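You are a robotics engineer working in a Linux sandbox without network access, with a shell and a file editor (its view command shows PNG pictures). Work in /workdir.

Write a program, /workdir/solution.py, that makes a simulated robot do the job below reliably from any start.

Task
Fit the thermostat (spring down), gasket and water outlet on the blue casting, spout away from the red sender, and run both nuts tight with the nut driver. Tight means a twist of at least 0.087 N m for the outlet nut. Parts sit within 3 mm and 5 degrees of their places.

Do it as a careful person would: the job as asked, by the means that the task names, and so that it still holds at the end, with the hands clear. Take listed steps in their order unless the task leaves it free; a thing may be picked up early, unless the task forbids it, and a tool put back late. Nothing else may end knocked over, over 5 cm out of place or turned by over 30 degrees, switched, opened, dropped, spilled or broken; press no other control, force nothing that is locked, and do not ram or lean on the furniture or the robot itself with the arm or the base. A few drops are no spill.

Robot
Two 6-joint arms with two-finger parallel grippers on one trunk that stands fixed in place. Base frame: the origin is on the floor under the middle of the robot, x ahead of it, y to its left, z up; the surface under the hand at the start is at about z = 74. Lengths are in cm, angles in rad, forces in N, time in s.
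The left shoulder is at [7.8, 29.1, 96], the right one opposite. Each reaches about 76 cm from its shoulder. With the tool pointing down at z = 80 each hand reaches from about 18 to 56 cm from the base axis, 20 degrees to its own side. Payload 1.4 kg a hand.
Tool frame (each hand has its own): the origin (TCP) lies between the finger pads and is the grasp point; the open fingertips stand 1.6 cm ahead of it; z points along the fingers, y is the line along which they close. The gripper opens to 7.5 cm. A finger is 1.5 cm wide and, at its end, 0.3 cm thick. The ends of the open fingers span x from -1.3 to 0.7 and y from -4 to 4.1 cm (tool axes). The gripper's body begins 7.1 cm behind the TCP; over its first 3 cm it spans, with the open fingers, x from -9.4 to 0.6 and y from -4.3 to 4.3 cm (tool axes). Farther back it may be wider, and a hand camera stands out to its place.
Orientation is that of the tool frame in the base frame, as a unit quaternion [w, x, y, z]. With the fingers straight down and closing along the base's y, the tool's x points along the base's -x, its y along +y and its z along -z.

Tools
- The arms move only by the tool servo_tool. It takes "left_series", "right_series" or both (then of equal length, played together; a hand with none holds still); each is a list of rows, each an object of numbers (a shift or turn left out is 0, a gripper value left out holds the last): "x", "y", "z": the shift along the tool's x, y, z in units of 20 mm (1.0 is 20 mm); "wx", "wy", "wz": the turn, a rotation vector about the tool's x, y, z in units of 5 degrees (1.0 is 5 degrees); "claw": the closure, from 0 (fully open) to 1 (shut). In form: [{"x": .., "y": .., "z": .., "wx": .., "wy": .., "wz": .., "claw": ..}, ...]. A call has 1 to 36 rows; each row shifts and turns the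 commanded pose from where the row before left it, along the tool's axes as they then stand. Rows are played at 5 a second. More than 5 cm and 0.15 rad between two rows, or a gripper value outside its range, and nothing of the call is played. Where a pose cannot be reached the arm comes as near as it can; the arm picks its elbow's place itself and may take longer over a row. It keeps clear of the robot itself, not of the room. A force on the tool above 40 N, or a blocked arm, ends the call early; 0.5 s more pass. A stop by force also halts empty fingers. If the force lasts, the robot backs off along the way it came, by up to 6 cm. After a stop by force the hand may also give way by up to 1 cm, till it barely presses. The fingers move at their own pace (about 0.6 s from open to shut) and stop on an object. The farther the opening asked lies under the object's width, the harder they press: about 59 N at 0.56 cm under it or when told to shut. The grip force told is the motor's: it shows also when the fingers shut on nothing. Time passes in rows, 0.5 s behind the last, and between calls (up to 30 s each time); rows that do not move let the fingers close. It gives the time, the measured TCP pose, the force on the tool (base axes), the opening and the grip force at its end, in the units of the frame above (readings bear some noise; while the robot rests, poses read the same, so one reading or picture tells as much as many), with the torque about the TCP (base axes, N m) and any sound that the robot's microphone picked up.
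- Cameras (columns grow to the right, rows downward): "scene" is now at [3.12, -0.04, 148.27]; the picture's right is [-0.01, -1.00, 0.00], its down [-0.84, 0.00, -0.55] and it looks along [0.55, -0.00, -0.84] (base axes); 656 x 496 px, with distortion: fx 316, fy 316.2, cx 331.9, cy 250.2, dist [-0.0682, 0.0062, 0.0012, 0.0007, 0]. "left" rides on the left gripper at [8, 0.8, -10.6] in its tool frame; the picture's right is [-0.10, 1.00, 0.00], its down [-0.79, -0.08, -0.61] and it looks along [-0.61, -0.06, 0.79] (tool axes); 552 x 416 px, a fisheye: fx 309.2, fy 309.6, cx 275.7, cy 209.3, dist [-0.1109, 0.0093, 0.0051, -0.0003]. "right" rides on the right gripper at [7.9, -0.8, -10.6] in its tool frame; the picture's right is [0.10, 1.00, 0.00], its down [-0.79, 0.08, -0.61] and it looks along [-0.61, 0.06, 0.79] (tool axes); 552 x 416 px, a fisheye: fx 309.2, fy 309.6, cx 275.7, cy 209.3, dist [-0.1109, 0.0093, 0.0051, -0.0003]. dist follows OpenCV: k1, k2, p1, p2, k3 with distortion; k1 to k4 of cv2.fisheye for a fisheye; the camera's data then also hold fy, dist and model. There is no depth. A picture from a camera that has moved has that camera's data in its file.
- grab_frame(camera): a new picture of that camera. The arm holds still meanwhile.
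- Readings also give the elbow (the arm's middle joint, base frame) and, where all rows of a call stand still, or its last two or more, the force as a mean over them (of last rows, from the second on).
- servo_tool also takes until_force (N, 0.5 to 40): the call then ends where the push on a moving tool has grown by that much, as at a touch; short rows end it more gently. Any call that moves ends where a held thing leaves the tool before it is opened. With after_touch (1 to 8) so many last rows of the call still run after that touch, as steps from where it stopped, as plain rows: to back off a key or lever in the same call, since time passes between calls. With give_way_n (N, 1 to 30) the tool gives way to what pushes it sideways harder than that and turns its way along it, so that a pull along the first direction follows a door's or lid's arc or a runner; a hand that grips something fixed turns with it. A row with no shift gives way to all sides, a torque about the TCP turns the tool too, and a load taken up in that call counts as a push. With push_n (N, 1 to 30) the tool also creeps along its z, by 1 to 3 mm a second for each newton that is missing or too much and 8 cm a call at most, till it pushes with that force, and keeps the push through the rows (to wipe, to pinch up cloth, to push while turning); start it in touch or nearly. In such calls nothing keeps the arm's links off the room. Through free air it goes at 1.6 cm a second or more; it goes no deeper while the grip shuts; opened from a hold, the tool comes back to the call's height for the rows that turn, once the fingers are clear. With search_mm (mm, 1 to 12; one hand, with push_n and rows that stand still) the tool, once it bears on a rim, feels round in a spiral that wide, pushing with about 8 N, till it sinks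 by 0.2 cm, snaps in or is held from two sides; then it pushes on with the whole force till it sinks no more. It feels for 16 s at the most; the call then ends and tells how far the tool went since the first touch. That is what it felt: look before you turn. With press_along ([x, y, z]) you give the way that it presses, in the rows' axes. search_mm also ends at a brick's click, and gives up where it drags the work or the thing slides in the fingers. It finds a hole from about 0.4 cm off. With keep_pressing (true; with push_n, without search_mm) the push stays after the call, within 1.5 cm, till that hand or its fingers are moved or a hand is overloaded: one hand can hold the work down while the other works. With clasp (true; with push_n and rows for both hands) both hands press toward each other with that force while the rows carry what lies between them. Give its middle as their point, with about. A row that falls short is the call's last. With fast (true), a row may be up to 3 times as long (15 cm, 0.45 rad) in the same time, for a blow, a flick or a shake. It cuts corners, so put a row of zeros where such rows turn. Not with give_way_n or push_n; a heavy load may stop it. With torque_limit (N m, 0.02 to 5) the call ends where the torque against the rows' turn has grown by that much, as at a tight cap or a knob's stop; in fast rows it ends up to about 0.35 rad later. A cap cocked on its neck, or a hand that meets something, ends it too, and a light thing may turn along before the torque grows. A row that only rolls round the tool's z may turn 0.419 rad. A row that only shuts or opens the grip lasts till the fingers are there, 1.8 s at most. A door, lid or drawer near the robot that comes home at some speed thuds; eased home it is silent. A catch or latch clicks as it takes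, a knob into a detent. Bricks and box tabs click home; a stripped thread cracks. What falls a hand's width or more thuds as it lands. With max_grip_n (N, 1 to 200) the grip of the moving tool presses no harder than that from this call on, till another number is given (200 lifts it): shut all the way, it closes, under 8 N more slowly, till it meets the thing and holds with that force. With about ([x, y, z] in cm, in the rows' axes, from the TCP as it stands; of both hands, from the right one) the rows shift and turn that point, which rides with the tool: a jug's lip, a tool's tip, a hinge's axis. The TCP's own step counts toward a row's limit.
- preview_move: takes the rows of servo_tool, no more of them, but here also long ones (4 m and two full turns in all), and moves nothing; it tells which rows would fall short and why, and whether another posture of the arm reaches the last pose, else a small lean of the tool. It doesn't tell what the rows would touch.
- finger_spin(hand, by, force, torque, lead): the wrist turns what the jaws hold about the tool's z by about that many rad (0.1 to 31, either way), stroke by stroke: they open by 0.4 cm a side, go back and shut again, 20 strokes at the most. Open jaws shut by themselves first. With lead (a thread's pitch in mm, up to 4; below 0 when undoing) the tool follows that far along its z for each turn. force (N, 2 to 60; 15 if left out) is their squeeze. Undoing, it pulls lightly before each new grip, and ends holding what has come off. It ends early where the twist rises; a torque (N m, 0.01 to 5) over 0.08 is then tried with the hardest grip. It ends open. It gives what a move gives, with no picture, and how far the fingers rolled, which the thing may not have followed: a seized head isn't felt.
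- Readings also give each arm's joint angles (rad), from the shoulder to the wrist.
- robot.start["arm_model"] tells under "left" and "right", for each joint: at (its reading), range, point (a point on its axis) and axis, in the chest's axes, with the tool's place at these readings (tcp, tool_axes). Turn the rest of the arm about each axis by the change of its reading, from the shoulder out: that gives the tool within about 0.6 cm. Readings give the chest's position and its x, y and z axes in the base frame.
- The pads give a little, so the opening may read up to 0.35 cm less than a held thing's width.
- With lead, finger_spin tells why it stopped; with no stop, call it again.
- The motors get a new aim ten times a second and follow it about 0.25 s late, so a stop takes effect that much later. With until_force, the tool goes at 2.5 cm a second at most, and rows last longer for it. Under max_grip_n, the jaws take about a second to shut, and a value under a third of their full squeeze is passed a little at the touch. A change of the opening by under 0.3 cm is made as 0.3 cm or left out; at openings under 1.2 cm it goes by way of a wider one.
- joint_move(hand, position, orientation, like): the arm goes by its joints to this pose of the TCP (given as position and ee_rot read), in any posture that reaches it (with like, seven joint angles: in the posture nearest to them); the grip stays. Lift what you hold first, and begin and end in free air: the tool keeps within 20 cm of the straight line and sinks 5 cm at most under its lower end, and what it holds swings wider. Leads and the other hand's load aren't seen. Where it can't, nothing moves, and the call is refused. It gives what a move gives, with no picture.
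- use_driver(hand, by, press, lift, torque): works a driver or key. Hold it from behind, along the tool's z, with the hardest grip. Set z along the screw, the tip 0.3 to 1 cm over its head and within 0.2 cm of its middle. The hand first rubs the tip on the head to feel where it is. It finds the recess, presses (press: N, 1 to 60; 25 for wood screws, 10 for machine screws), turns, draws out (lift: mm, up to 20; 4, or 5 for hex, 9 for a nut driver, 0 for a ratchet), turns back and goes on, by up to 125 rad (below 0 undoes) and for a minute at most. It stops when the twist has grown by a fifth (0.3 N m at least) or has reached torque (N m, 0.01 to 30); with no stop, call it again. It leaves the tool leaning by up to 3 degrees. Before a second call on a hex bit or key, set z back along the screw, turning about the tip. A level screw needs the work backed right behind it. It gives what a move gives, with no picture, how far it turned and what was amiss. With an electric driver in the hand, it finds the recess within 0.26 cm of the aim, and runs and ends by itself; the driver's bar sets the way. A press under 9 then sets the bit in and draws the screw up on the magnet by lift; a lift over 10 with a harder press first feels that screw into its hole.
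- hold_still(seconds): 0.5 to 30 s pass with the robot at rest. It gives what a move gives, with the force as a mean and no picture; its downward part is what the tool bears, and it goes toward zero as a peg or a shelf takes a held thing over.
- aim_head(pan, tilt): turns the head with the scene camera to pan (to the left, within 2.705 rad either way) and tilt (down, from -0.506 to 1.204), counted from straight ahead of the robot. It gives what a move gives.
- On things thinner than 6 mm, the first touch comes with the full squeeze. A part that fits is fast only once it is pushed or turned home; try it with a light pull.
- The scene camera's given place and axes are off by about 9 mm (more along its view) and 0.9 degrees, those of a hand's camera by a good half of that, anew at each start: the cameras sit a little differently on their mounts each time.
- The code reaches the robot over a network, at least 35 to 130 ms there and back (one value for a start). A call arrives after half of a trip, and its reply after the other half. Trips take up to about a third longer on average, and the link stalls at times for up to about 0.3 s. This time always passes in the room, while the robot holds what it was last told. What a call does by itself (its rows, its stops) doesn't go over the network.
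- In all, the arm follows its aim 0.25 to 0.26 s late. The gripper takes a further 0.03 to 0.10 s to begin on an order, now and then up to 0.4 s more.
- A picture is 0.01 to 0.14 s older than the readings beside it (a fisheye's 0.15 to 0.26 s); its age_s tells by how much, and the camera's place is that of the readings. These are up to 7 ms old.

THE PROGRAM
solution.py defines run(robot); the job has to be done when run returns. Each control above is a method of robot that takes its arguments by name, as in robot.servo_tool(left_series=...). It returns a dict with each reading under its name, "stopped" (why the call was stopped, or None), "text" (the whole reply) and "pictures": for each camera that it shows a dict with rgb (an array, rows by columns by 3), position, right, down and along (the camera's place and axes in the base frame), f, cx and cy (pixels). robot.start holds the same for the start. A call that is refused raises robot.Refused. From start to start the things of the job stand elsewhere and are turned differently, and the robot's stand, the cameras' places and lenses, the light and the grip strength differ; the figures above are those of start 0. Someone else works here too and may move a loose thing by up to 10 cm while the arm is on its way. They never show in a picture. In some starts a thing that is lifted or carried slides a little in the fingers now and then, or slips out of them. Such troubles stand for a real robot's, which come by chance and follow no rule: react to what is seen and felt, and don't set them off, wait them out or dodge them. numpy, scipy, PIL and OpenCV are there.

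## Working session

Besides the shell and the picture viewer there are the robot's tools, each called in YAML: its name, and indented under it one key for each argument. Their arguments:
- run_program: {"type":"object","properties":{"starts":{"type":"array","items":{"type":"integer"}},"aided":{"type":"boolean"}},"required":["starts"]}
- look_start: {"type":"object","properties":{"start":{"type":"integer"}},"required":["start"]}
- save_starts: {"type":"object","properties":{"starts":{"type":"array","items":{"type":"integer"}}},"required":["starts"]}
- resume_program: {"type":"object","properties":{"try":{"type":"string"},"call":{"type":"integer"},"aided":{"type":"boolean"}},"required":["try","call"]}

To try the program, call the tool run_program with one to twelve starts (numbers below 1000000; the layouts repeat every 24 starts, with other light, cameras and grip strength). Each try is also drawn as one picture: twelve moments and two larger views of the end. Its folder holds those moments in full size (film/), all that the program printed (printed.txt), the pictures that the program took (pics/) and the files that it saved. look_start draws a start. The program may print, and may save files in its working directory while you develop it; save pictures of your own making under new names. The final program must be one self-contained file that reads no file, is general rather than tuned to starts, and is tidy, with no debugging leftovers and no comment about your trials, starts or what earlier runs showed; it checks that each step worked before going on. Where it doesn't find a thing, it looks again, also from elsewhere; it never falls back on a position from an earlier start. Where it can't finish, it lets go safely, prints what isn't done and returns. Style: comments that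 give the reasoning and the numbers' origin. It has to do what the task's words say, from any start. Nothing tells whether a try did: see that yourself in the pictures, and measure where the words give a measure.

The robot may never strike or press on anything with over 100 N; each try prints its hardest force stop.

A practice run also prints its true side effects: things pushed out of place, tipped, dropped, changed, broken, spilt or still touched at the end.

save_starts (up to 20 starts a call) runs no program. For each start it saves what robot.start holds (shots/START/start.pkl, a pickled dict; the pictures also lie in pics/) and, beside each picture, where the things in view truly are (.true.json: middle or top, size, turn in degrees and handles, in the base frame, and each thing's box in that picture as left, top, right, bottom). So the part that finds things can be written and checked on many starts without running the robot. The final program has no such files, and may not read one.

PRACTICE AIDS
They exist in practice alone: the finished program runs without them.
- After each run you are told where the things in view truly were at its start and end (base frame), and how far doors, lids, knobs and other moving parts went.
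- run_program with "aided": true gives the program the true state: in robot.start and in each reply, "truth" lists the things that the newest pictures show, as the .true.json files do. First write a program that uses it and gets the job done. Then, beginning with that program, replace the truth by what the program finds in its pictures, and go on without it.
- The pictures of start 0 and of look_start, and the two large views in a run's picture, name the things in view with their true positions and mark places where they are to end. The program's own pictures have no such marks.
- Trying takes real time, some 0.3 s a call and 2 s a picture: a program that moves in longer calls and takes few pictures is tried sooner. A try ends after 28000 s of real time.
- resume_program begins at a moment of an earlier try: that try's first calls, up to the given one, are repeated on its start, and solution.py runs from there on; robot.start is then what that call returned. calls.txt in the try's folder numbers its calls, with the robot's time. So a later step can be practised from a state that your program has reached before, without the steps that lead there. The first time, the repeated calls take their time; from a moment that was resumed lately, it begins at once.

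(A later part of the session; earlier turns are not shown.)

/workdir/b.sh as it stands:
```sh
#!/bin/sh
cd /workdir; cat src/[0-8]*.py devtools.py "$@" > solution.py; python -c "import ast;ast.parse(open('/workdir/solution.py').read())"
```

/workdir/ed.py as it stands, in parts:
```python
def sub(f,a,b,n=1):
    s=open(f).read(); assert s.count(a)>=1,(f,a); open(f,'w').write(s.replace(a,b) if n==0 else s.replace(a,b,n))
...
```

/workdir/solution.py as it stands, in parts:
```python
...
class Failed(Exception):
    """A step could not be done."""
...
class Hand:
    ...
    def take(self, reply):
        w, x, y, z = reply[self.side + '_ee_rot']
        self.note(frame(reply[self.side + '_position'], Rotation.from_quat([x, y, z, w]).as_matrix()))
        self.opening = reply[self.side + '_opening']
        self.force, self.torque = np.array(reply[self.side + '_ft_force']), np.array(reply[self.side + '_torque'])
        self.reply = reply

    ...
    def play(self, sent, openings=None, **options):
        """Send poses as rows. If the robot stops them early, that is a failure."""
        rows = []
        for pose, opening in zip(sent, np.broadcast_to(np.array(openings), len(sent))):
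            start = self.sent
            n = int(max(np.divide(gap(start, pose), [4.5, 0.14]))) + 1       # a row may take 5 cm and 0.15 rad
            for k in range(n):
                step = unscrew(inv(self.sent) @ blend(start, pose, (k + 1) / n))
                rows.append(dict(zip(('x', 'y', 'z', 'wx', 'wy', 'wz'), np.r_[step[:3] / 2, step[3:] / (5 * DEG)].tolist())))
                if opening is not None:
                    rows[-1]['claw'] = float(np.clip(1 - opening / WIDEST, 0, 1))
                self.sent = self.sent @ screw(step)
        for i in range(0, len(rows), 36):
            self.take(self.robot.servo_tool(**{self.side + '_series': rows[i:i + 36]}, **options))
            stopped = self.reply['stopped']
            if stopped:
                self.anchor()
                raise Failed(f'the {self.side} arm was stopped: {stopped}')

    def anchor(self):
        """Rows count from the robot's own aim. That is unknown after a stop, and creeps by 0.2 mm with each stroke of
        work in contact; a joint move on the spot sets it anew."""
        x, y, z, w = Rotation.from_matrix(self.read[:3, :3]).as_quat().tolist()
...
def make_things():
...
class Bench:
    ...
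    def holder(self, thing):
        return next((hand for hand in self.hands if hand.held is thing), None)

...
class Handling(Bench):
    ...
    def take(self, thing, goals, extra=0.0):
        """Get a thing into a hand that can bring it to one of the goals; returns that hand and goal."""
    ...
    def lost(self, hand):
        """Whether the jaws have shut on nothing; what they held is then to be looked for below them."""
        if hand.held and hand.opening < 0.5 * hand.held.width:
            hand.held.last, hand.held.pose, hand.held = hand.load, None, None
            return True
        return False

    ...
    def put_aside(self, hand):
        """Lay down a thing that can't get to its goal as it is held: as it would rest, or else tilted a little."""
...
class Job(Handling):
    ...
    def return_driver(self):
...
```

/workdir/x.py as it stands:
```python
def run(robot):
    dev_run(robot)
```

```bash
cd /workdir && cat src/70_handling.py src/80_job.py src/90_run.py
```

```text
# ---------------------------------------------------------------- taking things and putting them down

HOVER = 3.5


class Handling(Bench):

    def free_place(self, thing):
        if thing is self.gasket:      # it is hard to pinch off a bare top
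            return thing.home
        reach = np.linalg.norm(thing.corners[:, :2], axis=1).max()
        obstacles = self.all_but(thing)
        places = []
        for x, y in box(np.arange(-22, 15, 2), np.arange(-28, 29, 2), [0])[:, :2]:
            level = BOARD_TOP if over_board((x, y)) > 0 else TABLE
            if abs(over_board((x, y))) > max(reach + 0.5, 3):
                around = np.vstack([ring(r, level + 0.7, 12) for r in np.linspace(0, reach + 2, 5)]) + [x, y, 0]
                if obstacles.clearance(around).min() > 0.65:
                    places.append(np.array([x, y, level]))
        # The hands turn farthest in front of the casting.
        places.sort(key=lambda p: np.linalg.norm(p[:2] - [-16, 0.4 * thing.pose[1, 3]]))
        if not places:
            raise Failed(f'there is no free place for the {thing.name}')
        return frame(places[0])

    def stops(self, thing):
        """Poses in which a thing can be left to be taken anew, and what each costs at least."""
        lying = thing.ways[(thing.ways[:, 2, :3] @ thing.pose[2, :3]).argmax()]
        poses = [(turn(Z, a) @ lying, np.inf) for a in degrees(0, 360, 15)]
        if thing in self.nuts and abs(thing.pose[2, 2]) < 0.9:
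            # Let go with a tilt of up to 30 degrees, a nut falls on its face; it would take 48 to fall back.
            poses += [(thing.laid(turn(Z, a) @ turn(X, tilt)), 1 + 2 * tilt ** 2)
                      for a in degrees(0, 360, 15) for tilt in degrees(-30, 31, 15)]
        return self.free_place(thing) @ np.array([[p] for p, _ in poses]), np.array([c for _, c in poses])

    def plan(self, thing, goals, extra=0.0):
        """The best hand, grasp and place to carry a thing to, and whether that is a goal or just a stop on the way.

        Each goal is a series of poses that must all be had; `extra` adds a cost for each hand and grasp."""
        obstacles = self.all_but(thing) + self.room
        poses = thing.pose @ thing.grasps
        # At a lean of about 25 degrees the camera sees most and the wedge of the fingers is still clear of things.
        lean = np.arccos(-thing.grasps[:, 2, 2]) * np.sign(-thing.grasps[:, 2, 0] + 1e-9)
        style = thing.penalty + np.where(thing.penalty < MAKESHIFT, (lean - 0.45) ** 2, 0)
        taking = style + [self.costs(hand, poses, thing.open, obstacles) for hand in self.hands]
        for cost, hand in zip(taking, self.hands):
            # A hand that is there already needn't look again.
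            cost -= 0.3 * np.array([np.isfinite(c) and self.is_over(hand, p) for c, p in zip(cost, poses)])

        def leaving(places, wanted):
            cost = np.full((2, len(places), len(poses)), np.inf)
            for i, hand in enumerate(self.hands):
                tools = places[:, :, None] @ thing.grasps[wanted[i]]
                cost[i][:, wanted[i]] = self.costs(hand, tools, thing.loosened, obstacles).max(1)
            return cost

        fit_for_goal = np.where(thing.penalty < MAKESHIFT, extra, np.inf) + np.zeros((2, 1))
        places, cost = goals, leaving(goals, np.isfinite(taking + fit_for_goal)) + fit_for_goal[:, None]
        if np.isinf((taking[:, None] + cost).min()):
            onward = leaving(goals, np.isfinite(fit_for_goal)).min(1) + fit_for_goal
            places, to_go = self.stops(thing)
            there = leaving(places, np.ones((2, len(poses)), bool))
            # Work back from the goals: each round allows one more stop.
            for _ in range(3):
                to_go = np.minimum(to_go, 1 + (there + style + onward[:, None]).min((0, 2)))
                cost = there + to_go[:, None]
                onward = np.minimum(onward, cost.min(1))
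        total = taking[:, None] + cost
        if np.isinf(total.min()):
            thing.pose = None      # it may have been seen wrongly
            raise Failed(f'the {thing.name} can\'t be reached as it lies')
        hand, place, grasp = np.unravel_index(total.argmin(), total.shape)
        return self.hands[hand], thing.grasps[grasp], places[place, 0], places is goals

    def is_over(self, hand, pose):
        distance, angle = gap(hand.pose, raised(pose, HOVER))
        return distance < 1.5 and angle < 0.3

    def best_place(self, hand, places, extra=0.0):
        """Of several series of poses for the thing held, the first pose of the easiest; None if none can be had."""
        thing = hand.held
        cost = self.costs(hand, places @ inv(hand.grip), thing.loosened, self.all_but(thing) + self.room).max(1) + extra
        return places[cost.argmin(), 0] if np.isfinite(cost.min()) else None

    def take(self, thing, goals, extra=0.0):
        """Get a thing into a hand that can bring it to one of the goals; returns that hand and goal."""
        seen = False
        for _ in range(14):
            hand = self.holder(thing)
            if hand:
                goal = self.best_place(hand, goals)
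                if goal is not None:
                    return hand, goal
                self.put_aside(hand)
            if thing.pose is None:
                self.find(thing)
                seen = False
            hand, grasp, place, final = self.plan(thing, goals, extra)
            if not (seen and self.is_over(hand, thing.pose @ grasp)):
                self.go(hand, raised(thing.pose @ grasp, HOVER), thing.open)
                seen = self.spot(thing, [self.look(hand)])
                continue
            seen = False
            if not self.pick(hand, thing, grasp):
                continue
            if not final:
                self.set_down(hand, place)
            elif (np.array(gap(inv(hand.grip), grasp)) < [0.5, 0.2]).all():
                return hand, place
        raise Failed(f'the {thing.name} could not be taken')

    def pick(self, hand, thing, grasp):
        """From above a thing: close in, look again, grip and lift. Says whether it is in the hand."""
        hand.line(raised(thing.pose @ grasp, 1.0), opening=thing.open)
        view = self.look(hand)
        fit = locate(thing.shape, thing.pose, [view], spread(thing.pose, 0.12, 0.02, 0.005, 0.05), self.all_but(thing), draws=3)
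        if fit.merit < 0.5:
            hand.rise(HOVER - 1)
            return False
        thing.pose = fit.pose
        self.close_on(hand, thing, grasp)
        if thing is self.driver and tilt_of(thing.pose) < 0.3:
            self.find_flats(hand, grasp)
        # The pads give by up to 0.35 cm.
        if not -0.45 < hand.opening - thing.width < 0.3:
            hand.jaws(thing.open)
            hand.rise(HOVER)
            return False
        # Closing has centred it between the pads and turned a nut's flats to them.
        hand.held, hand.grasp, hand.grip = thing, grasp, inv(hand.pose) @ thing.pose
        hand.grip[1, 3] = inv(grasp)[1, 3]
        if thing in self.nuts and abs(thing.pose[2, 2]) > 0.9:
            hand.grip = hand.grip @ turn(Z, wrap(np.arctan2(-hand.grip[1, 0], hand.grip[1, 1]), np.pi / 3))
        thing.fitted = False
        thing.last = hand.load
        # A nut that has dropped onto its stud may have caught there.
        self.lift(hand, 0.3 if thing in self.nuts and thing.in_place() else 4.5)
        self.see_held(hand, 0.1)
        return True

    def close_on(self, hand, thing, grasp):
        hand.line(thing.pose @ grasp, 3)
        hand.settle(thing.pose @ grasp)
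        hand.jaws(0, thing.squeeze)

    def find_flats(self, hand, grasp):
        """The driver's handle doesn't turn square between the pads, and its turn is hard to see. But the opening tells
        it: 2.65 cm on the flats and 3.06 across the corners. A second grip tells which way."""
        driver, seen, spins = self.driver, self.driver.pose, degrees(-30, 31, 1)
        misfit, spin = 0.0, 0.0
        for _ in range(3):
            if not 2.73 < hand.opening < 3.2:
                return
            misfit += (3.06 * np.cos(30 * DEG - abs(wrap(spins - spin, 60 * DEG))) - hand.opening) ** 2
            spin = spins[misfit.argmin()]
            hand.jaws(driver.open)
            driver.pose = seen @ turn(Z, spin)
            self.close_on(hand, driver, grasp)

    def lift(self, hand, height):
        """Raise the thing held. A socket binds under the least twist or lean and would take the casting along,
        so the driver is first drawn up with a light pull and a wobble."""
        start = hand.load
        if hand.held is self.driver and tilt_of(start) < 0.3:
            for n in range(4):
                here = raised(start, (hand.load - start)[2, 3])
                leans = [turn([np.cos(0.9 * k), np.sin(0.9 * k), 0], (1.5 + 0.5 * n) * DEG) for k in range(16)]
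                hand.guide(*[(raised(here, 0.04 * k) @ lean @ turn(Z, (2 + n) * DEG * (-1) ** (k // 2)), 3 * Z, 1)
                             for k, lean in enumerate(leans)])
                if hand.load[2, 3] > start[2, 3] + 1.0:
                    break
            else:
                raise Failed('the nut driver is stuck')
        hand.rise(height - (hand.load - start)[2, 3])

    def see_held(self, hand, doubt=0.03):
        """Look at the thing in the hand, which may have slid; returns its pose."""
        thing, view = hand.held, self.look(hand)
        if self.lost(hand):
            raise Failed(f'the {thing.name} is not in the hand')
        others, believed = self.all_but(thing), hand.load

        def seek(spreads, pivot=0.0, draws=6):
            grip = turn(Y, pivot) @ hand.grip
            rates = np.stack([unscrew(inv(grip) @ screw(1e-4 * d) @ grip) * 1e4 for d in np.eye(6)], 1)
            return locate(thing.in_hand, hand.pose @ grip, [view], rates @ covariance(spreads) @ rates.T, others, draws=draws)

        # Between the pads it can shift along the tool's x and z and turn about its y, by up to 2 cm and 25 degrees.
        # Among many fits some look good by chance, so the farther a slide, the clearer it has to show.
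        fits = [(seek([doubt] * 3 + [doubt / 3] * 3, draws=2), 0), (seek([0.3, 0.05, 0.3, 0.02, 0.15, 0.02]), 0.1)]
        if fits[1][0].merit < 0.7:
            far = min(1.2, 0.5 * thing.size)
            fits += [(seek([far, 0.05, far, 0.02, 0.07, 0.02], pivot, 0), 0.2) for pivot in degrees(-32, 33, 8)]
        fit = max(fits, key=lambda pair: pair[0].merit - pair[1])[0]
        if fit.share < 0.4:
            raise Failed(f'the {thing.name} can\'t be made out in the hand')
        hand.grip, thing.last = inv(hand.pose) @ fit.pose, fit.pose
        if (np.array(gap(believed, fit.pose)) > [0.8, 0.25]).any():
            raise Failed(f'the {thing.name} has slid in the fingers')
        return fit.pose

    def lost(self, hand):
        """Whether the jaws have shut on nothing; what they held is then to be looked for below them."""
        if hand.held and hand.opening < 0.5 * hand.held.width:
            hand.held.last, hand.held.pose, hand.held = hand.load, None, None
            return True
        return False

    def bring(self, hand, goal, height):
        """Carry the thing held to `height` above a goal, and correct its place by eye."""
        if gap(hand.load, raised(goal, height))[0] > 3.5:
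            self.go(hand, raised(goal, height + 2) @ inv(hand.grip))
            self.see_held(hand, 0.05)
        for _ in range(3):
            hand.line(raised(goal, height) @ inv(hand.grip), 3)
            believed = hand.load
            if gap(self.see_held(hand), believed)[0] < 0.2:
                break
        hand.settle(raised(goal, height) @ inv(hand.grip), tries=2)

    def rub(self, hand, pose, radius, force):
        """Press the thing held on and lead it round a spiral, out and back, so that it finds its place."""
        radii = radius * np.interp(np.arange(28), [0, 12, 19, 27], [0.3, 1, 1, 0])
        spiral = [shift(r * np.cos(a), r * np.sin(a), 0) @ pose for r, a in zip(radii, degrees(0, 28 * 45, 45))]
        hand.guide((pose, 0 * Z, 3 + int(4 * gap(hand.load, pose)[0])), (pose, -force * Z, 3), *[(p, -force * Z, 1) for p in spiral])

    def let_go(self, hand, room, lift=4.0):
        """Stop pressing, open the jaws and draw them off upward."""
        hand.line(hand.pose)
        hand.held.pose, hand.held = hand.load, None
        hand.jaws(min(WIDEST, hand.opening + room))
        hand.rise(lift)

    def set_down(self, hand, place):
        thing = hand.held
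        self.bring(hand, place, 1.0)
        hand.guide((place, 0 * Z, 6), (place, -2 * Z, 3))
        self.let_go(hand, thing.open - thing.width)
        thing.pose = frame(place[:3, 3], thing.pose[:3, :3])
        self.spot(thing, [self.look(hand)])

    def put_aside(self, hand):
        """Lay down a thing that can't get to its goal as it is held: as it would rest, or else tilted a little."""
        thing, free = hand.held, self.free_place(hand.held)
        ways = thing.ways[thing.ways[:, 2, :3] @ hand.load[2, :3] > -0.4]
        for tilt in degrees(0, 41, 20):
            poses = np.array([thing.laid(turn(Z, a) @ turn(axis, tilt) @ way)
                              for way in ways for axis in ring(1, 0, 6 if tilt else 1) for a in degrees(0, 360, 20)])
            place = self.best_place(hand, free @ poses[:, None], 1 - poses[:, 2, :3] @ hand.load[2, :3])
            if place is not None:
                return self.set_down(hand, place)
        raise Failed(f'the {thing.name} can\'t be laid down')


# ---------------------------------------------------------------- the job

SOCKET_DEPTH = 0.82
MOUTH_DOWN = NUT_TIGHT + NUT_HIGH / 2 - SOCKET_DEPTH      # the height of its mouth on a tight nut
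PITCH = 0.1
STROKE = 60 * DEG                                 # from one pair of the handle's flats to the next
# A seated nut resists by 0.009 N m more with each degree. The reading wanders by 0.05 N m, so a rise of 0.25 is
# safely over the 0.087 asked for, and with half a stroke more still far from the 1.5 that the thread bears.
TIGHT = 0.25


class Job(Handling):

    def check(self, hand, thing):
        """Look whether a thing that has been let go is in its place, if need be from elsewhere too."""
        goal = frame(thing.goal[:3, 3]) @ turn(Z, yaw_of(thing.pose))
        for look in (lambda: self.look(hand), lambda: self.look_from_afar(goal[:3, 3])):
            thing.pose = goal
            view = look()
            if view:
                fit = locate(thing.shape, goal, [view], spread(goal, 0.1, 0.15, 0.04, 0.04), self.all_but(thing))
                thing.pose = fit.pose if fit.merit > 0.5 else None
                if thing.in_place():
                    return self.settled(thing)
        thing.pose, thing.last = None, goal
        raise Failed(f'the {thing.name} is not in its place')

    def settled(self, thing):
        """Whether a thing is in its place, where it may also have fallen; it then counts as fitted."""
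        if self.holder(thing):
            return False
        if thing.pose is None:
            self.find(thing)
        if thing.in_place():
            thing.pose, thing.fitted = frame(thing.goal[:3, 3]) @ turn(Z, yaw_of(thing.pose) * (thing.slack[3] > 90)), True
        return thing.fitted

    def lower(self, hand, goal, height, radius, force, down):
        """Work the thing held into its place, till it is seen to be less than `down` above it."""
        for wider in (1, 1.4, 1.8):
            self.bring(hand, goal, height)
            self.rub(hand, goal, wider * radius, force)
            pose = self.see_held(hand)
            if pose[2, 3] < goal[2, 3] + down and np.hypot(*(pose - goal)[:2, 3]) < 0.3:
                return
        raise Failed(f'the {hand.held.name} does not go into its place')

    def fit_thermostat(self):
        if not self.settled(self.thermostat):
            hand, goal = self.take(self.thermostat, spun(self.thermostat.goal, 15)[:, None])
            self.bring(hand, goal, 3.2)             # the spring's end just above the face
            self.lower(hand, goal, 0.8, 0.4, 7.5, 0.11)
            self.let_go(hand, 1.0)
            self.check(hand, self.thermostat)

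    def fit_gasket(self):
        if not self.settled(self.gasket):
            # The fingertips stand out below the gasket, so it is let go on the studs, half a centimetre up.
            hand, goal = self.take(self.gasket, spun(shift(0, 0, 0.55), 180)[:, None])
            # Pushed hard onto the studs' ends it would tip out of the fingers, so it first feels for them.
            self.lower(hand, shift(0, 0, STUD_TOP - 0.15) @ frame(rot=goal[:3, :3]), 0.6, 0.2, 2, 0.08)
            self.rub(hand, goal, 0.08, 0.5)
            self.let_go(hand, 0.8)
            self.check(hand, self.gasket)

    def fit_outlet(self):
        if not self.settled(self.outlet):
            hand, goal = self.take(self.outlet, self.outlet.goal[None, None])
            self.lower(hand, goal, 1.8, 0.25, 5, 0.45)
            self.let_go(hand, 1.0)
            self.check(hand, self.outlet)

    def start_nut(self, nut):
        """Set a nut on its stud and give it its first part of a turn with the fingers."""
        twist = turn(Z, -30 * DEG)
        goals = spun(nut.goal, 10)
        hand, goal = self.take(nut, np.stack([goals, goals @ twist], 1))
        for radius in (0.25, 0.35, 0.45, 0.35):
            self.bring(hand, goal, 0.5)
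            self.rub(hand, goal, radius, 6)
            # Once the thread has it, it stays down under a light pull.
            hand.guide((goal @ twist, -5 * Z, 8), (goal @ twist, 8 * Z, 5))
            pose = self.see_held(hand)
            if np.hypot(*(pose - goal)[:2, 3]) < 0.2 and abs(pose[2, 3] - NUT_STARTED) < 0.18:
                break
        else:
            raise Failed('a nut does not catch on its stud')
        hand.guide((pose, 0 * Z, 3))
        self.let_go(hand, 0.9, 2.5)
        self.check(hand, nut)

    # -- the nut driver

    def arcs(self, nut):
        """For each heading of the driver on a nut, the poses that it passes in turning in and in its strokes."""
        return np.array([[raised(start, z) @ turn(Z, a * DEG) for z, a in ((0, 0), (0, -40), (0, -80), (-1, 0), (-1, -80))]
                         for start in spun(raised(nut.goal, NUT_HIGH / 2), 10)])

    def take_driver(self, nut):
        """Have the driver in a hand, with a lean that will do for both nuts; returns the hand and where strokes begin."""
        driver, arcs = self.driver, self.arcs(nut)
        hand = self.holder(driver)
        if not hand and driver.pose is None:
            self.find(driver)
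        if self.best_place(hand, arcs) is None if hand else tilt_of(driver.pose) > 0.5:
            self.return_driver()
        obstacles, last = self.all_but(driver) + self.room, self.arcs(self.nuts[1])
        extra = [self.costs(hand, last[:, :, None] @ driver.grasps, driver.open, obstacles).max(1).min(0) for hand in self.hands]
        return self.take(driver, arcs, np.where(driver.penalty < FALLEN, extra, np.inf))

    def hook_in(self, hand, top, tilt, start, end):
        """Get the socket's mouth from the top of a nut or a hole down over or into it; says whether it went.

        The leaning driver (back if the tilt is positive) is set down `start` cm ahead of the middle and slid to `end`,
        so that its low rim drops over the edge even when some millimetres off. That rim then centres it."""
        ahead = unit((top @ inv(hand.grip))[:3, 2] * [1, 1, 0])

        def pose(along, up, tilt):
            return frame(along * ahead + up * Z) @ about(top[:3, 3], turn(np.cross(ahead, Z), tilt)) @ top

        obstacles = self.all_but(self.driver) + self.room
        if np.isinf(self.costs(hand, pose(start, 0, tilt) @ inv(hand.grip), hand.opening, obstacles)):
            return False
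        self.bring(hand, pose(start, 0, tilt), 0.8)
        hand.guide((pose(start, 0, tilt), 0 * Z, 5), (pose(start, 0, tilt), -2 * Z, 3), (pose(end, 0, tilt), -2 * Z, 8),
                   (pose(0, -0.4, 0.6 * tilt), -2 * Z, 8), (pose(0, -0.7, 0), -2 * Z, 8), (pose(0, -1.0, 0), -Z, 3))
        reached = self.see_held(hand, 0.05)
        if reached[2, 3] < top[2, 3] - 0.45 and np.hypot(*(reached - top)[:2, 3]) < 0.45:
            return True
        self.lift(hand, 2.5)
        return False

    def see_nut(self, hand, nut, start):
        """With the driver in the hand, see how far down its stud a nut is and how it is turned."""
        ahead = unit((start @ inv(hand.grip))[:3, 2] * [1, 1, 0])
        aside = np.cross(Z, ahead)
        # The farther the hand leans, the nearer the socket is to the picture's edge, and the nut is below the socket.
        changes = box((0, 2, 4), (0, -1.5, 1.5), degrees(0, 25, 12))
        loads = np.array([frame(2 * Z - back * ahead + side * aside) @ about(start[:3, 3], turn(aside, pitch)) @ start
                          for back, side, pitch in changes])
        others = self.all_but(nut, self.driver)
        cost = self.costs(hand, loads @ inv(hand.grip), hand.opening, others + self.room, 0) + abs(changes) @ [0.1, 0.1, 1]
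        cost[self.clearances(loads, self.driver.balls, others) < 0.7] = np.inf
        around = apply(nut.goal, np.vstack([ring(1.1, -1.4, 8), ring(0.6, 0.4, 8)]))
        for i, load in enumerate(loads):
            hand.lens.pose = load @ inv(hand.grip) @ hand.estimate.mount()
            cost[i] += 10 * (1 - hand.lens.shows(around, DRIVER.placed(load)).mean())
        self.go(hand, loads[cost.argmin()] @ inv(hand.grip))
        view, others = self.look(hand), self.all_but(nut)
        fits = [fit_edges(NUT, shift(*nut.goal[:2, 3], z) @ turn(Z, a), [view], [0.04, 0.04, 0.08, 0.005, 0.005, 0.15], others, widest=3)
                for a in degrees(0, 60, 15) for z in np.linspace(NUT_TIGHT, NUT_STARTED, 4)]
        best = max(fits, key=lambda fit: fit.merit)
        if best.merit < 0.5:
            raise Failed('a nut can\'t be made out on its stud')
        nut.pose = shift(*nut.goal[:2, 3], best.pose[2, 3]) @ turn(Z, yaw_of(best.pose))

    def engage(self, hand, nut, start):
        """Set the socket on a nut; returns the driver's pose at the end of a stroke."""
        # The socket takes the nut when their flats are in line within about 8 degrees. Past the driver the nut's turn
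        # is hard to see, and the camera is unsure of its distance from the mouth, so later tries aim to either side.
        for aim, spin, tilt in ((0, 0, 15), (0, 0, 10), (-0.15, 13, 15), (0.15, -13, 15), (0, 26, 10)):
            if nut.turned:
                self.see_nut(hand, nut, start)
            nut.turned = True
            behind = (yaw_of(start) - yaw_of(nut.pose) + spin * DEG) % STROKE
            top = frame(nut.pose[:3, 3] + NUT_HIGH / 2 * Z) @ turn(Z, yaw_of(start) - behind)
            if self.hook_in(hand, top, tilt * DEG, aim - 0.4, aim + 0.4):
                return raised(top, -SOCKET_DEPTH) @ turn(Z, behind - max(behind + 15 * DEG, 70 * DEG))
        raise Failed('the socket does not go over the nut')

    def arc(self, hand, pose, start, end):
        """What to send to turn the driver from one angle to another."""
        rows = eased(2 + int(abs(end - start) / 0.1))
        return hand.commands([pose @ turn(Z, start + s * (end - start)) @ inv(hand.grip) for s in rows])

    def drive(self, hand, end):
        """Turn a nut down stroke by stroke till it is tight. The driver stands on the nut while the jaws go back."""
        driver, torques = self.driver, []

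        def tight(sent, openings=None):
            hand.play(sent, openings, max_grip_n=200)
            if abs(hand.opening - driver.width) > 0.45:
                raise Failed('the nut driver is not between the fingers')
            torques.append(hand.torque[2])
            # The reading has the wrist's friction in it, 0.05 to 0.15 N m.
            return torques[-1] > TIGHT + np.median([0.15] * 3 + torques[:-1])

        hand.held, driver.pose = None, end
        if tight(self.arc(hand, end, wrap(yaw_of(hand.load) - yaw_of(end)), 0)):
            return
        # Whatever the handle has turned between the pads, the strokes take it as first planned.
        hand.grip = inv(min(driver.grasps[driver.penalty < FALLEN], key=lambda g: np.dot(gap(g, hand.grasp), [0.02, 1])))
        for n in range(round((NUT_STARTED - NUT_TIGHT) / PITCH * 6) + 12):
            if n % 3 == 0:
                hand.anchor()
            back = [hand.sent] * 3 + self.arc(hand, end, 0, STROKE)
            ahead = back[-1:] * 5 + self.arc(hand, end, STROKE, STROKE / 2)
            if (tight(back + ahead, [driver.open] * (len(back) + 1) + [0] * (len(ahead) - 1))
                    or tight(self.arc(hand, end, STROKE / 2, 0))):
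                return
            driver.pose = end = frame([*end[:2, 3], max(MOUTH_DOWN, end[2, 3] - PITCH / 6)], end[:3, :3])
        raise Failed('a nut does not come tight')

    def tighten(self, nut):
        hand, start = self.take_driver(nut)
        if not nut.tight:
            self.drive(hand, self.engage(hand, nut, start))
            nut.tight = True
            hand.anchor()
            self.look(hand)
            # The driver stands on the nut, which tells how it sits in the hand after all those strokes.
            nut.pose = shift(*nut.pose[:2, 3], NUT_TIGHT) @ turn(Z, yaw_of(hand.load))
            hand.held, hand.grip = self.driver, inv(hand.pose) @ raised(nut.pose, MOUTH_DOWN - NUT_TIGHT)
            self.lift(hand, 3.0)
            self.see_held(hand, 0.1)
        self.see_nut(hand, nut, start)
        if nut.pose[2, 3] > NUT_TIGHT + 0.25:
            nut.tight = False
            raise Failed('a nut is not down on the flange')

    def return_driver(self):
        if self.settled(self.driver):
            return
        tops = spun(frame(HOLDER), 10)
        hand, top = self.take(self.driver, np.stack([tops, raised(tops, -3)], 1))
        ways = (15, 0.1, -0.15), (-12, -0.45, 0.3), (10, 0.3, 0), (-15, -0.6, 0.5), (10, -0.1, -0.35)
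        if not any(self.hook_in(hand, top, tilt * DEG, start, end) for tilt, start, end in ways):
            raise Failed('the nut driver does not go into its holder')
        hand.guide((raised(top, -3), -2 * Z, 10))
        self.see_held(hand, 0.05)
        self.let_go(hand, 2.0, 5.0)
        self.check(hand, self.driver)

    # -- all of it

    def recover(self):
        """After a failed step: get the hands up, and find out where the board is and what they still hold."""
        for hand in self.hands:
            hand.anchor()
            self.lost(hand)
            if hand.held and hand.load[2, 3] < 3:
                try:
                    self.lift(hand, 3)
                except Failed:
                    if not self.lost(hand):
                        self.let_go(hand, 2.0, 5.0)
            if not hand.held and hand.pose[2, 3] < 10:
                if hand.opening < 4:
                    hand.jaws(hand.opening + 1.5)
                hand.rise(4)
        if self.blind:
            self.find_board()

    def attempt(self, step, *args):
        for tries_left in range(6, -1, -1):
            try:
                if tries_left < 6:
                    self.recover()
                return step(*args)
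            except Failed as trouble:
                if not tries_left:
                    raise
                print(f'Trying again, since {trouble}.')

    def look_around(self):
        self.find_board()
        self.survey()

    def steps(self):
        return [('finding the things', self.look_around), ('fitting the thermostat', self.fit_thermostat),
                ('fitting the gasket', self.fit_gasket), ('fitting the outlet', self.fit_outlet),
                ('starting the left nut', lambda: self.start_nut(self.nuts[0])),
                ('starting the right nut', lambda: self.start_nut(self.nuts[1])),
                ('tightening the left nut', lambda: self.tighten(self.nuts[0])),
                ('tightening the right nut', lambda: self.tighten(self.nuts[1])),
                ('putting the nut driver back', self.return_driver)]

    def withdraw(self):
        """Put down whatever is still held, and take both hands away."""
        for hand in self.hands:
            if hand.held:
                self.return_driver() if hand.held is self.driver else self.put_aside(hand)
        for hand in self.hands:
            self.park(hand)


def run(robot):
    job = Job(robot)
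    steps = job.steps()
    try:
        while steps:
            job.attempt(steps[0][1])
            steps.pop(0)
        print('The thermostat, gasket and outlet are fitted, both nuts are tight, and the nut driver is in its holder.')
    except Failed as trouble:
        print(f'Stopping, since {trouble}. Not done: {", ".join(name for name, _ in steps)}.')
    if all(hand.estimate.foot is not None for hand in job.hands):
        try:
            job.attempt(job.withdraw)
        except Failed as trouble:
            print(f'The hands are not both clear, since {trouble}.')
```

```bash
cd /workdir && cat src/40_estimate.py; cat ed.py
```

```text
# ---------------------------------------------------------------- where a hand truly is

class Estimate:
    """A Kalman filter for the errors of one arm, in the board's frame.

    The motors' readings miss the true hand by degrees. The errors are: a fixed offset in each joint, a slack in each
    joint that changes as it moves, the camera's seat on the hand, and where the arm's foot stands."""

    OFFSET, SLACK, SEAT, FOOT = (slice(6 * i, 6 * i + 6) for i in range(4))
    PLAY = np.array([0.12, 0.15, 0.2, 0.3, 0.3, 0.3]) * DEG

    def __init__(self, arm, mount):
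        self.arm, self.nominal_mount = arm, mount
        self.foot, self.x = None, np.zeros(24)
        # The spreads are those that the robot's description gives for its joints and cameras.
        self.cov = np.diag(np.r_[np.array([1, 1.2, 1.5, 2.5, 2.5, 2.5]) * DEG, self.PLAY, [0.45] * 3, [0.5 * DEG] * 3, [0] * 6] ** 2)

    def place(self, board):
        """Begin anew from where the head's camera sees the board."""
        self.foot = inv(board) @ frame(self.arm.root)
        self.x[self.FOOT] = self.cov[self.FOOT] = self.cov[:, self.FOOT] = 0
        self.cov[self.FOOT, self.FOOT] = covariance([1.5, 1.5, 0.4, 0.15 * DEG, 0.15 * DEG, DEG])

    def base(self, x=None):
        x = self.x if x is None else x
        return self.foot @ screw(x[self.FOOT]) @ frame(-self.arm.root)

    def tool(self, q, x=None):
        x = self.x if x is None else x
        return self.base(x) @ self.arm.forward(q + x[self.OFFSET] + x[self.SLACK])

    def mount(self, x=None):
        return self.nominal_mount @ screw((self.x if x is None else x)[self.SEAT])

    def angles(self, poses):
        """The readings at which the tool truly has these poses."""
        return self.arm.inverse(inv(self.base()) @ poses) - self.x[self.OFFSET] - self.x[self.SLACK]

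    def moved(self, change):
        """The slack is forgotten as the joints move."""
        keep = np.ones(24)
        keep[self.SLACK] = np.exp(-(abs(change) + 0.3 * abs(change).max()) / 0.3)
        self.x *= keep
        self.cov *= np.outer(keep, keep)
        self.cov[self.SLACK, self.SLACK] += np.diag(self.PLAY ** 2 * (1 - keep[self.SLACK] ** 2))

    def rates(self, relative):
        back = inv(relative(self.x))
        return np.stack([unscrew(back @ relative(self.x + 1e-5 * d)) * 1e5 for d in np.eye(24)], 1)

    def learn(self, relative, measure, noise):
        """relative(x) is a shape's pose as the camera would see it; measure(prior) gives a Fit about that, or None."""
        rates, before = self.rates(relative), relative(self.x)
        prior = rates @ self.cov @ rates.T + covariance(noise)
        fit = measure(prior)
        if fit is not None:
            gain = self.cov @ rates.T @ np.linalg.inv(prior)
            found = before @ screw(fit.x)
            # The first corrections are large, so a second step takes up what the linear one leaves.
            self.x += gain @ fit.x
            self.x += gain @ unscrew(inv(relative(self.x)) @ found) * (np.linalg.norm(fit.x[:3]) > 0.5)
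            self.cov -= gain @ (prior - fit.cov) @ gain.T
        return fit
def sub(f,a,b,n=1):
    s=open(f).read(); assert s.count(a)>=1,(f,a); open(f,'w').write(s.replace(a,b) if n==0 else s.replace(a,b,n))
def cut(f,a,b,new):
    s=open(f).read(); i=s.index(a); j=len(s) if b is None else s.index(b,i); open(f,'w').write(s[:i]+new+s[j:])
GE,V,M,E,H,T,B,G,J=['/workdir/src/'+n+'.py' for n in '10_geometry 20_vision 30_models 40_estimate 50_hand 55_things 60_bench 70_handling 80_job'.split()]
D='/workdir/devtools.py'
```

```bash
cd /workdir && cat > e3.py <<'EOF'
from ed import *
sub(H, """            self.take(self.robot.servo_tool(**{self.side + '_series': rows[i:i + 36]}, **options))
            stopped = self.reply['stopped']
            if stopped:
                self.anchor()
                raise Failed(f'the {self.side} arm was stopped: {stopped}')
""", """            try:
                self.take(self.robot.servo_tool(**{self.side + '_series': rows[i:i + 36]}, **options))
                stopped = self.reply['stopped']
            except self.robot.Refused as refusal:
                stopped = self.reply['stopped'] = str(refusal)
            if stopped:
                self.anchor()
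                raise Failed(f'the {self.side} arm was stopped: {stopped}')
""")
sub(J, """        for hand in self.hands:
            hand.anchor()
            self.lost(hand)
""", """        for hand in self.hands:
            hand.anchor()
            if hand.estimate.foot is None:
                continue
            self.lost(hand)
""")
sub(J, """        for hand in self.hands:
            if hand.held:
                self.return_driver() if hand.held is self.driver else self.put_aside(hand)
""", """        if self.holder(self.driver):
            self.return_driver()
        for hand in self.hands:
            if hand.held:
                self.put_aside(hand)
""")
EOF
python e3.py && ./b.sh x.py && python -c "
import solution,time
t=time.time(); T=solution.make_things(); print(time.time()-t,[(x.name,len(x.grasps),len(x.ways)) for x in T])"
```

```text
0.9666202068328857 [('thermostat', 360, 49), ('gasket', 476, 1), ('outlet', 115, 1), ('nut driver', 150, 7), ('nut', 720, 8), ('nut', 720, 8)]
```

run_program:
  starts: [24,25,27,28,32,33,34,43,9,50,53,59]
  aided: true

```text
start 24: the program ran to its end; ended at 1335 s after 500 calls; force stops 0; side effects: none; picture: runs/033_start24/film.png
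truly, at the start (base frame, cm): brass wax thermostat middle [42.0, 14.5, 75.8], turned -161.0 degrees; outlet gasket middle [61.0, 34.0, 76.4], turned -90.0 degrees; water outlet middle [61.4, -8.0, 79.2], turned -90.0 degrees; outlet nut middle [42.5, -4.1, 74.4], turned -63.0 degrees; outlet nut middle [46.8, -15.0, 75.9], turned 66.0 degrees; water jacket casting middle [53.7, 13.0, 79.0], turned -90.0 degrees; thermostat parts board middle [59.5, 12.0, 76.2], turned -90.0 degrees; stubby nut driver middle [51.0, -17.0, 80.4], turned -90.0 degrees
truly, at the end (base frame, cm): outlet gasket middle [54.5, 12.1, 81.1], turned -90.0 degrees; water outlet middle [55.8, 12.1, 84.9], turned -90.0 degrees; outlet nut middle [54.5, 7.4, 82.3], turned -80.0 degrees; stubby nut driver middle [51.0, -17.1, 80.4], turned -77.0 degrees
Trying again, since the socket does not go over the nut.
Trying again, since the socket does not go over the nut.
DONE

start 25: the program ran to its end; ended at 1194 s after 414 calls; force stops 0; side effects: none; picture: runs/033_start25/film.png
truly, at the start (base frame, cm): brass wax thermostat middle [35.1, -0.3, 75.9], turned -2.0 degrees; outlet gasket middle [56.0, 24.0, 76.4], turned -90.0 degrees; water outlet middle [62.8, 5.7, 79.2], turned -14.0 degrees; outlet nut middle [37.5, -21.1, 74.4], turned -41.0 degrees; outlet nut middle [40.3, -24.9, 75.9], turned -156.0 degrees; stubby nut driver middle [46.0, -27.0, 80.4], turned -90.0 degrees; water jacket casting middle [48.7, 3.0, 79.0], turned -90.0 degrees; thermostat parts board middle [54.5, 2.0, 76.2], turned -90.0 degrees
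truly, at the end (base frame, cm): brass wax thermostat middle [49.6, 2.0, 80.1], turned -137.0 degrees; outlet gasket middle [49.6, 2.0, 81.1], turned -91.0 degrees; water outlet middle [50.9, 1.9, 84.9], turned -90.0 degrees; outlet nut middle [49.6, 6.6, 82.3], turned -39.0 degrees; outlet nut middle [49.5, -2.6, 82.3], turned -83.0 degrees; stubby nut driver middle [46.0, -27.0, 80.4], turned -148.0 degrees
DONE

start 27: the program ran to its end; ended at 775 s after 318 calls; force stops 0; side effects: th driver is still touched; picture: runs/033_start27/film.png
truly, at the start (base frame, cm): brass wax thermostat middle [38.2, 24.3, 75.8], turned 94.0 degrees; outlet gasket middle [56.0, 24.0, 76.4], turned -90.0 degrees; water outlet middle [56.6, -20.7, 79.2], turned 71.0 degrees; outlet nut middle [37.7, 8.0, 74.4], turned -149.0 degrees; outlet nut middle [38.2, 5.3, 74.4], turned -157.0 degrees; water jacket casting middle [48.7, 3.0, 79.0], turned -90.0 degrees; stubby nut driver middle [46.0, -27.0, 80.4], turned -90.0 degrees; thermostat parts board middle [54.5, 2.0, 76.2], turned -90.0 degrees
truly, at the end (base frame, cm): outlet gasket middle [49.5, 2.0, 81.1], turned -90.0 degrees; water outlet middle [50.8, 2.0, 84.9], turned -90.0 degrees; outlet nut middle [49.5, 6.6, 82.3], turned 164.0 degrees; outlet nut middle [49.5, -2.6, 82.9], turned 150.0 degrees; stubby nut driver middle [47.6, 4.7, 89.9], turned -8.0 degrees; water jacket casting middle [48.6, 3.0, 79.0], turned -90.0 degrees; thermostat parts board middle [54.5, 2.0, 76.2], turned -90.0 degrees; thermostat leaflet middle [81.0, 2.0, 87.3], turned -90.0 degrees
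Trying again, since a nut can't be made out on its stud.
Trying again, since a nut can't be made out on its stud.
Trying again, since a nut can't be made out on its stud.
Trying again, since a nut can't be made out on its stud.
Trying again, since a nut can't be made out on its stud.
Trying again, since a nut can't be made out on its stud.
FAILED tightening the left nut Failed("a nut can't be made out on its stud")

start 28: the program ran to its end; ended at 1451 s after 518 calls; force stops 0; side effects: none; picture: runs/033_start28/film.png
truly, at the start (base frame, cm): brass wax thermostat middle [40.5, 35.3, 75.9], turned 43.0 degrees; outlet gasket middle [61.0, 34.0, 76.4], turned -90.0 degrees; water outlet middle [56.5, -6.5, 79.2], turned -19.0 degrees; outlet nut middle [45.6, 16.8, 75.9], turned -9.0 degrees; outlet nut middle [43.5, 25.6, 74.5], turned 90.0 degrees; stubby nut driver middle [51.0, -17.0, 80.4], turned -90.0 degrees; water jacket casting middle [53.7, 13.0, 79.0], turned -90.0 degrees; thermostat parts board middle [59.5, 12.0, 76.2], turned -90.0 degrees
truly, at the end (base frame, cm): outlet gasket middle [54.5, 12.0, 81.1], turned -90.0 degrees; water outlet middle [55.9, 12.0, 84.9], turned -90.0 degrees; outlet nut middle [54.6, 7.3, 82.3], turned -12.0 degrees; outlet nut middle [54.6, 16.5, 82.3], turned 119.0 degrees; stubby nut driver middle [51.0, -17.0, 80.4], turned -18.0 degrees
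Trying again, since the left arm was stopped: stopped in row 21 (left hand): the held thing left the tool; the commanded pose is now the measured one.
Trying again, since the nut has slid in the fingers.
DONE

start 32: the program ran to its end; ended at 1174 s after 481 calls; force stops 0; side effects: th driver is still touched; picture: runs/033_start32/film.png
truly, at the start (base frame, cm): brass wax thermostat middle [36.3, 25.8, 75.8], turned -45.0 degrees; outlet gasket middle [56.0, 29.0, 76.4], turned -90.0 degrees; water outlet middle [60.5, -11.4, 79.2], turned 87.0 degrees; outlet nut middle [42.3, -16.6, 75.9], turned -29.0 degrees; outlet nut middle [35.6, 15.7, 74.4], turned 137.0 degrees; water jacket casting middle [48.7, 8.0, 79.0], turned -90.0 degrees; stubby nut driver middle [46.0, -22.0, 80.4], turned -90.0 degrees; thermostat parts board middle [54.5, 7.0, 76.2], turned -90.0 degrees
truly, at the end (base frame, cm): outlet gasket middle [49.6, 7.0, 81.1], turned -90.0 degrees; water outlet middle [50.9, 7.1, 84.9], turned -90.0 degrees; outlet nut middle [49.6, 2.4, 82.9], turned -14.0 degrees; outlet nut middle [49.6, 11.6, 82.3], turned 109.0 degrees; stubby nut driver middle [47.6, 0.7, 89.6], turned 42.0 degrees; water jacket casting middle [48.7, 8.0, 79.0], turned -90.0 degrees; thermostat parts board middle [54.5, 7.0, 76.2], turned -90.0 degrees; thermostat leaflet middle [81.0, 7.0, 87.3], turned -90.0 degrees
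Trying again, since the socket does not go over the nut.
Trying again, since the socket does not go over the nut.
Trying again, since the socket does not go over the nut.
Trying again, since the socket does not go over the nut.
Trying again, since the socket does not go over the nut.
Trying again, since the socket does not go over the nut.
FAILED tightening the right nut Failed('the socket does not go over the nut')

start 33: the program ran to its end; ended at 1078 s after 384 calls; force stops 0; side effects: th driver is still touched; picture: runs/033_start33/film.png
truly, at the start (base frame, cm): brass wax thermostat middle [38.1, 8.2, 75.8], turned -93.0 degrees; outlet gasket middle [56.0, 24.0, 76.4], turned -90.0 degrees; water outlet middle [57.7, -15.4, 79.2], turned 66.0 degrees; outlet nut middle [39.0, -16.4, 74.5], turned 95.0 degrees; outlet nut middle [35.6, -11.1, 74.4], turned -144.0 degrees; stubby nut driver middle [46.0, -27.0, 80.4], turned -90.0 degrees; water jacket casting middle [48.7, 3.0, 79.0], turned -90.0 degrees; thermostat parts board middle [54.5, 2.0, 76.2], turned -90.0 degrees
truly, at the end (base frame, cm): outlet gasket middle [49.6, 2.0, 81.1], turned -90.0 degrees; water outlet middle [50.9, 2.1, 84.9], turned -90.0 degrees; outlet nut middle [49.5, -2.6, 82.9], turned -129.0 degrees; outlet nut middle [49.5, 6.6, 82.3], turned -158.0 degrees; stubby nut driver middle [47.4, 4.9, 90.2], turned -7.0 degrees; water jacket casting middle [48.7, 3.0, 79.0], turned -90.0 degrees; thermostat parts board middle [54.5, 2.0, 76.2], turned -90.0 degrees; thermostat leaflet middle [81.0, 2.0, 87.3], turned -90.0 degrees
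Trying again, since the right arm was stopped: stopped in row 3 (right hand): the held thing left the tool; the commanded pose is now the measured one.
Trying again, since a nut can't be made out on its stud.
Trying again, since a nut can't be made out on its stud.
Trying again, since a nut can't be made out on its stud.
Trying again, since a nut can't be made out on its stud.
Trying again, since a nut can't be made out on its stud.
Trying again, since a nut can't be made out on its stud.
FAILED tightening the left nut Failed("a nut can't be made out on its stud")

start 34: the program ran to its end; ended at 1256 s after 463 calls; force stops 0; side effects: none; picture: runs/033_start34/film.png
truly, at the start (base frame, cm): brass wax thermostat middle [45.0, 31.4, 77.3], turned 119.0 degrees; outlet gasket middle [56.0, 29.0, 76.4], turned -90.0 degrees; water outlet middle [58.2, -11.4, 79.2], turned -118.0 degrees; outlet nut middle [35.8, -9.9, 74.4], turned -171.0 degrees; outlet nut middle [41.2, -5.0, 75.9], turned -2.0 degrees; water jacket casting middle [48.7, 8.0, 79.0], turned -90.0 degrees; stubby nut driver middle [46.0, -22.0, 80.4], turned -90.0 degrees; thermostat parts board middle [54.5, 7.0, 76.2], turned -90.0 degrees
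truly, at the end (base frame, cm): outlet gasket middle [49.5, 7.1, 81.1], turned -90.0 degrees; water outlet middle [50.8, 7.0, 84.9], turned -90.0 degrees; outlet nut middle [49.5, 11.6, 82.3], turned 145.0 degrees; outlet nut middle [49.5, 2.4, 82.3], turned -47.0 degrees; stubby nut driver middle [46.0, -22.0, 80.4], turned 100.0 degrees
Trying again, since the left arm was stopped: stopped in row 5 (left hand): the held thing left the tool; the commanded pose is now the measured one.
DONE

start 43: the program ran to its end; ended at 1288 s after 472 calls; force stops 0; side effects: none; picture: runs/033_start43/film.png
truly, at the start (base frame, cm): brass wax thermostat middle [35.1, 11.0, 75.8], turned 113.0 degrees; outlet gasket middle [56.0, 29.0, 76.4], turned -90.0 degrees; water outlet middle [56.5, -15.7, 79.2], turned 40.0 degrees; outlet nut middle [38.4, 22.6, 74.4], turned -70.0 degrees; outlet nut middle [46.2, -16.5, 75.9], turned -25.0 degrees; stubby nut driver middle [46.0, -22.0, 80.4], turned -90.0 degrees; water jacket casting middle [48.7, 8.0, 79.0], turned -90.0 degrees; thermostat parts board middle [54.5, 7.0, 76.2], turned -90.0 degrees
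truly, at the end (base frame, cm): outlet gasket middle [49.6, 7.0, 81.1], turned -91.0 degrees; water outlet middle [50.9, 7.1, 84.9], turned -90.0 degrees; outlet nut middle [49.6, 2.4, 82.3], turned 39.0 degrees; stubby nut driver middle [45.9, -22.0, 80.4], turned -18.0 degrees
Trying again, since the socket does not go over the nut.
DONE

start 9: the program ran to its end; ended at 1230 s after 442 calls; force stops 0; side effects: th driver is still touched; picture: runs/033_start9/film.png
truly, at the start (base frame, cm): brass wax thermostat middle [38.1, 8.2, 75.8], turned -93.0 degrees; outlet gasket middle [56.0, 24.0, 76.4], turned -90.0 degrees; water outlet middle [57.7, -15.4, 79.2], turned 66.0 degrees; outlet nut middle [39.0, -16.4, 74.5], turned 95.0 degrees; outlet nut middle [35.6, -11.1, 74.4], turned -144.0 degrees; stubby nut driver middle [46.0, -27.0, 80.4], turned -90.0 degrees; water jacket casting middle [48.7, 3.0, 79.0], turned -90.0 degrees; thermostat parts board middle [54.5, 2.0, 76.2], turned -90.0 degrees
truly, at the end (base frame, cm): outlet gasket middle [49.5, 2.1, 81.1], turned -91.0 degrees; water outlet middle [50.9, 2.1, 84.9], turned -90.0 degrees; outlet nut middle [49.5, -2.6, 82.9], turned 171.0 degrees; outlet nut middle [49.5, 6.6, 82.3], turned -158.0 degrees; stubby nut driver middle [50.9, 6.2, 90.0], turned -6.0 degrees; water jacket casting middle [48.7, 3.0, 79.0], turned -90.0 degrees; thermostat parts board middle [54.5, 2.0, 76.2], turned -90.0 degrees; thermostat leaflet middle [81.0, 2.0, 87.3], turned -90.0 degrees
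Trying again, since the left arm was stopped: stopped in row 4 (left hand): the held thing left the tool; the commanded pose is now the measured one.
Trying again, since the left arm was stopped: stopped in row 12 (left hand): the held thing left the tool; the commanded pose is now the measured one.
Trying again, since the right arm was stopped: stopped in row 1 (right hand): the held thing left the tool; the commanded pose is now the measured one.
Trying again, since the right arm was stopped: stopped in row 4 (right hand): the held thing left the tool; the commanded pose is now the measured one.
Trying again, since a nut can't be made out on its stud.
Trying again, since a nut can't be made out on its stud.
Trying again, since a nut can't be made out on its stud.
Trying again, since a nut can't be made out on its stud.
Trying again, since a nut can't be made out on its stud.
Trying again, since a nut can't be made out on its stud.
FAILED tightening the left nut Failed("a nut can't be made out on its stud")

start 50: the program ran to its end; ended at 1124 s after 394 calls; force stops 0; side effects: none; picture: runs/033_start50/film.png
truly, at the start (base frame, cm): brass wax thermostat middle [35.2, -0.1, 75.8], turned 169.0 degrees; outlet gasket middle [56.0, 24.0, 76.4], turned -90.0 degrees; water outlet middle [59.9, -16.4, 79.2], turned -99.0 degrees; outlet nut middle [37.6, 5.0, 74.4], turned 54.0 degrees; outlet nut middle [40.8, -15.0, 75.9], turned 28.0 degrees; stubby nut driver middle [46.0, -27.0, 80.4], turned -90.0 degrees; water jacket casting middle [48.7, 3.0, 79.0], turned -90.0 degrees; thermostat parts board middle [54.5, 2.0, 76.2], turned -90.0 degrees
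truly, at the end (base frame, cm): outlet gasket middle [49.7, 2.1, 81.1], turned -90.0 degrees; water outlet middle [50.9, 2.0, 84.9], turned -90.0 degrees; outlet nut middle [49.6, 6.7, 82.3], turned 22.0 degrees; outlet nut middle [49.6, -2.5, 82.3], turned 38.0 degrees; stubby nut driver middle [46.0, -27.0, 80.4], turned -88.0 degrees
DONE

start 53: the program ran to its end; ended at 810 s after 331 calls; force stops 0; side effects: none; picture: runs/033_start53/film.png
truly, at the start (base frame, cm): brass wax thermostat middle [37.2, 9.3, 75.8], turned 2.0 degrees; outlet gasket middle [56.0, 29.0, 76.4], turned -90.0 degrees; water outlet middle [63.4, 7.9, 79.2], turned 174.0 degrees; outlet nut middle [40.0, 18.3, 75.9], turned -30.0 degrees; outlet nut middle [39.8, -1.1, 75.9], turned 134.0 degrees; stubby nut driver middle [46.0, -22.0, 80.4], turned -90.0 degrees; water jacket casting middle [48.7, 8.0, 79.0], turned -90.0 degrees; thermostat parts board middle [54.5, 7.0, 76.2], turned -90.0 degrees
truly, at the end (base frame, cm): outlet gasket middle [49.5, 6.9, 81.1], turned -91.0 degrees; water outlet middle [50.8, 6.9, 84.9], turned -90.0 degrees; outlet nut middle [49.5, 2.4, 82.9], turned -80.0 degrees; outlet nut middle [49.5, 11.6, 82.3], turned 82.0 degrees; water jacket casting middle [48.6, 8.0, 79.0], turned -90.0 degrees; stubby nut driver middle [56.7, 14.2, 78.0], turned 94.0 degrees; thermostat parts board middle [54.5, 7.0, 76.2], turned -90.0 degrees; thermostat leaflet middle [81.0, 7.0, 87.3], turned -90.0 degrees
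Trying again, since the left arm was stopped: stopped in row 7 (left hand): the held thing left the tool; the commanded pose is now the measured one.
Trying again, since the left arm was stopped: stopped in row 6 (left hand): the held thing left the tool; the commanded pose is now the measured one.
Trying again, since the nut driver can't be reached as it lies.
Trying again, since the nut driver can't be reached as it lies.
Trying again, since the nut driver can't be reached as it lies.
Trying again, since the nut driver can't be reached as it lies.
Trying again, since the nut driver can't be reached as it lies.
FAILED tightening the left nut Failed("the nut driver can't be reached as it lies")

start 59: the program ran to its end; ended at 1078 s after 384 calls; force stops 0; side effects: none; picture: runs/033_start59/film.png
truly, at the start (base frame, cm): brass wax thermostat middle [38.1, -18.9, 75.8], turned -176.0 degrees; outlet gasket middle [56.0, 14.0, 76.4], turned -90.0 degrees; water outlet middle [51.0, -26.7, 79.2], turned 153.0 degrees; outlet nut middle [40.4, -35.9, 75.9], turned -81.0 degrees; outlet nut middle [40.7, -28.6, 75.9], turned -26.0 degrees; water jacket casting middle [48.6, -7.0, 79.0], turned -90.0 degrees; stubby nut driver middle [46.0, -37.0, 80.4], turned -90.0 degrees; thermostat parts board middle [54.5, -8.0, 76.2], turned -90.0 degrees
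truly, at the end (base frame, cm): brass wax thermostat middle [49.4, -8.0, 80.1], turned -162.0 degrees; outlet gasket middle [49.4, -8.0, 81.1], turned -90.0 degrees; water outlet middle [50.8, -8.0, 84.9], turned -90.0 degrees; outlet nut middle [49.5, -3.4, 82.3], turned -82.0 degrees; outlet nut middle [49.5, -12.6, 82.3], turned -32.0 degrees; stubby nut driver middle [46.1, -37.0, 80.4], turned -39.0 degrees
DONE
```

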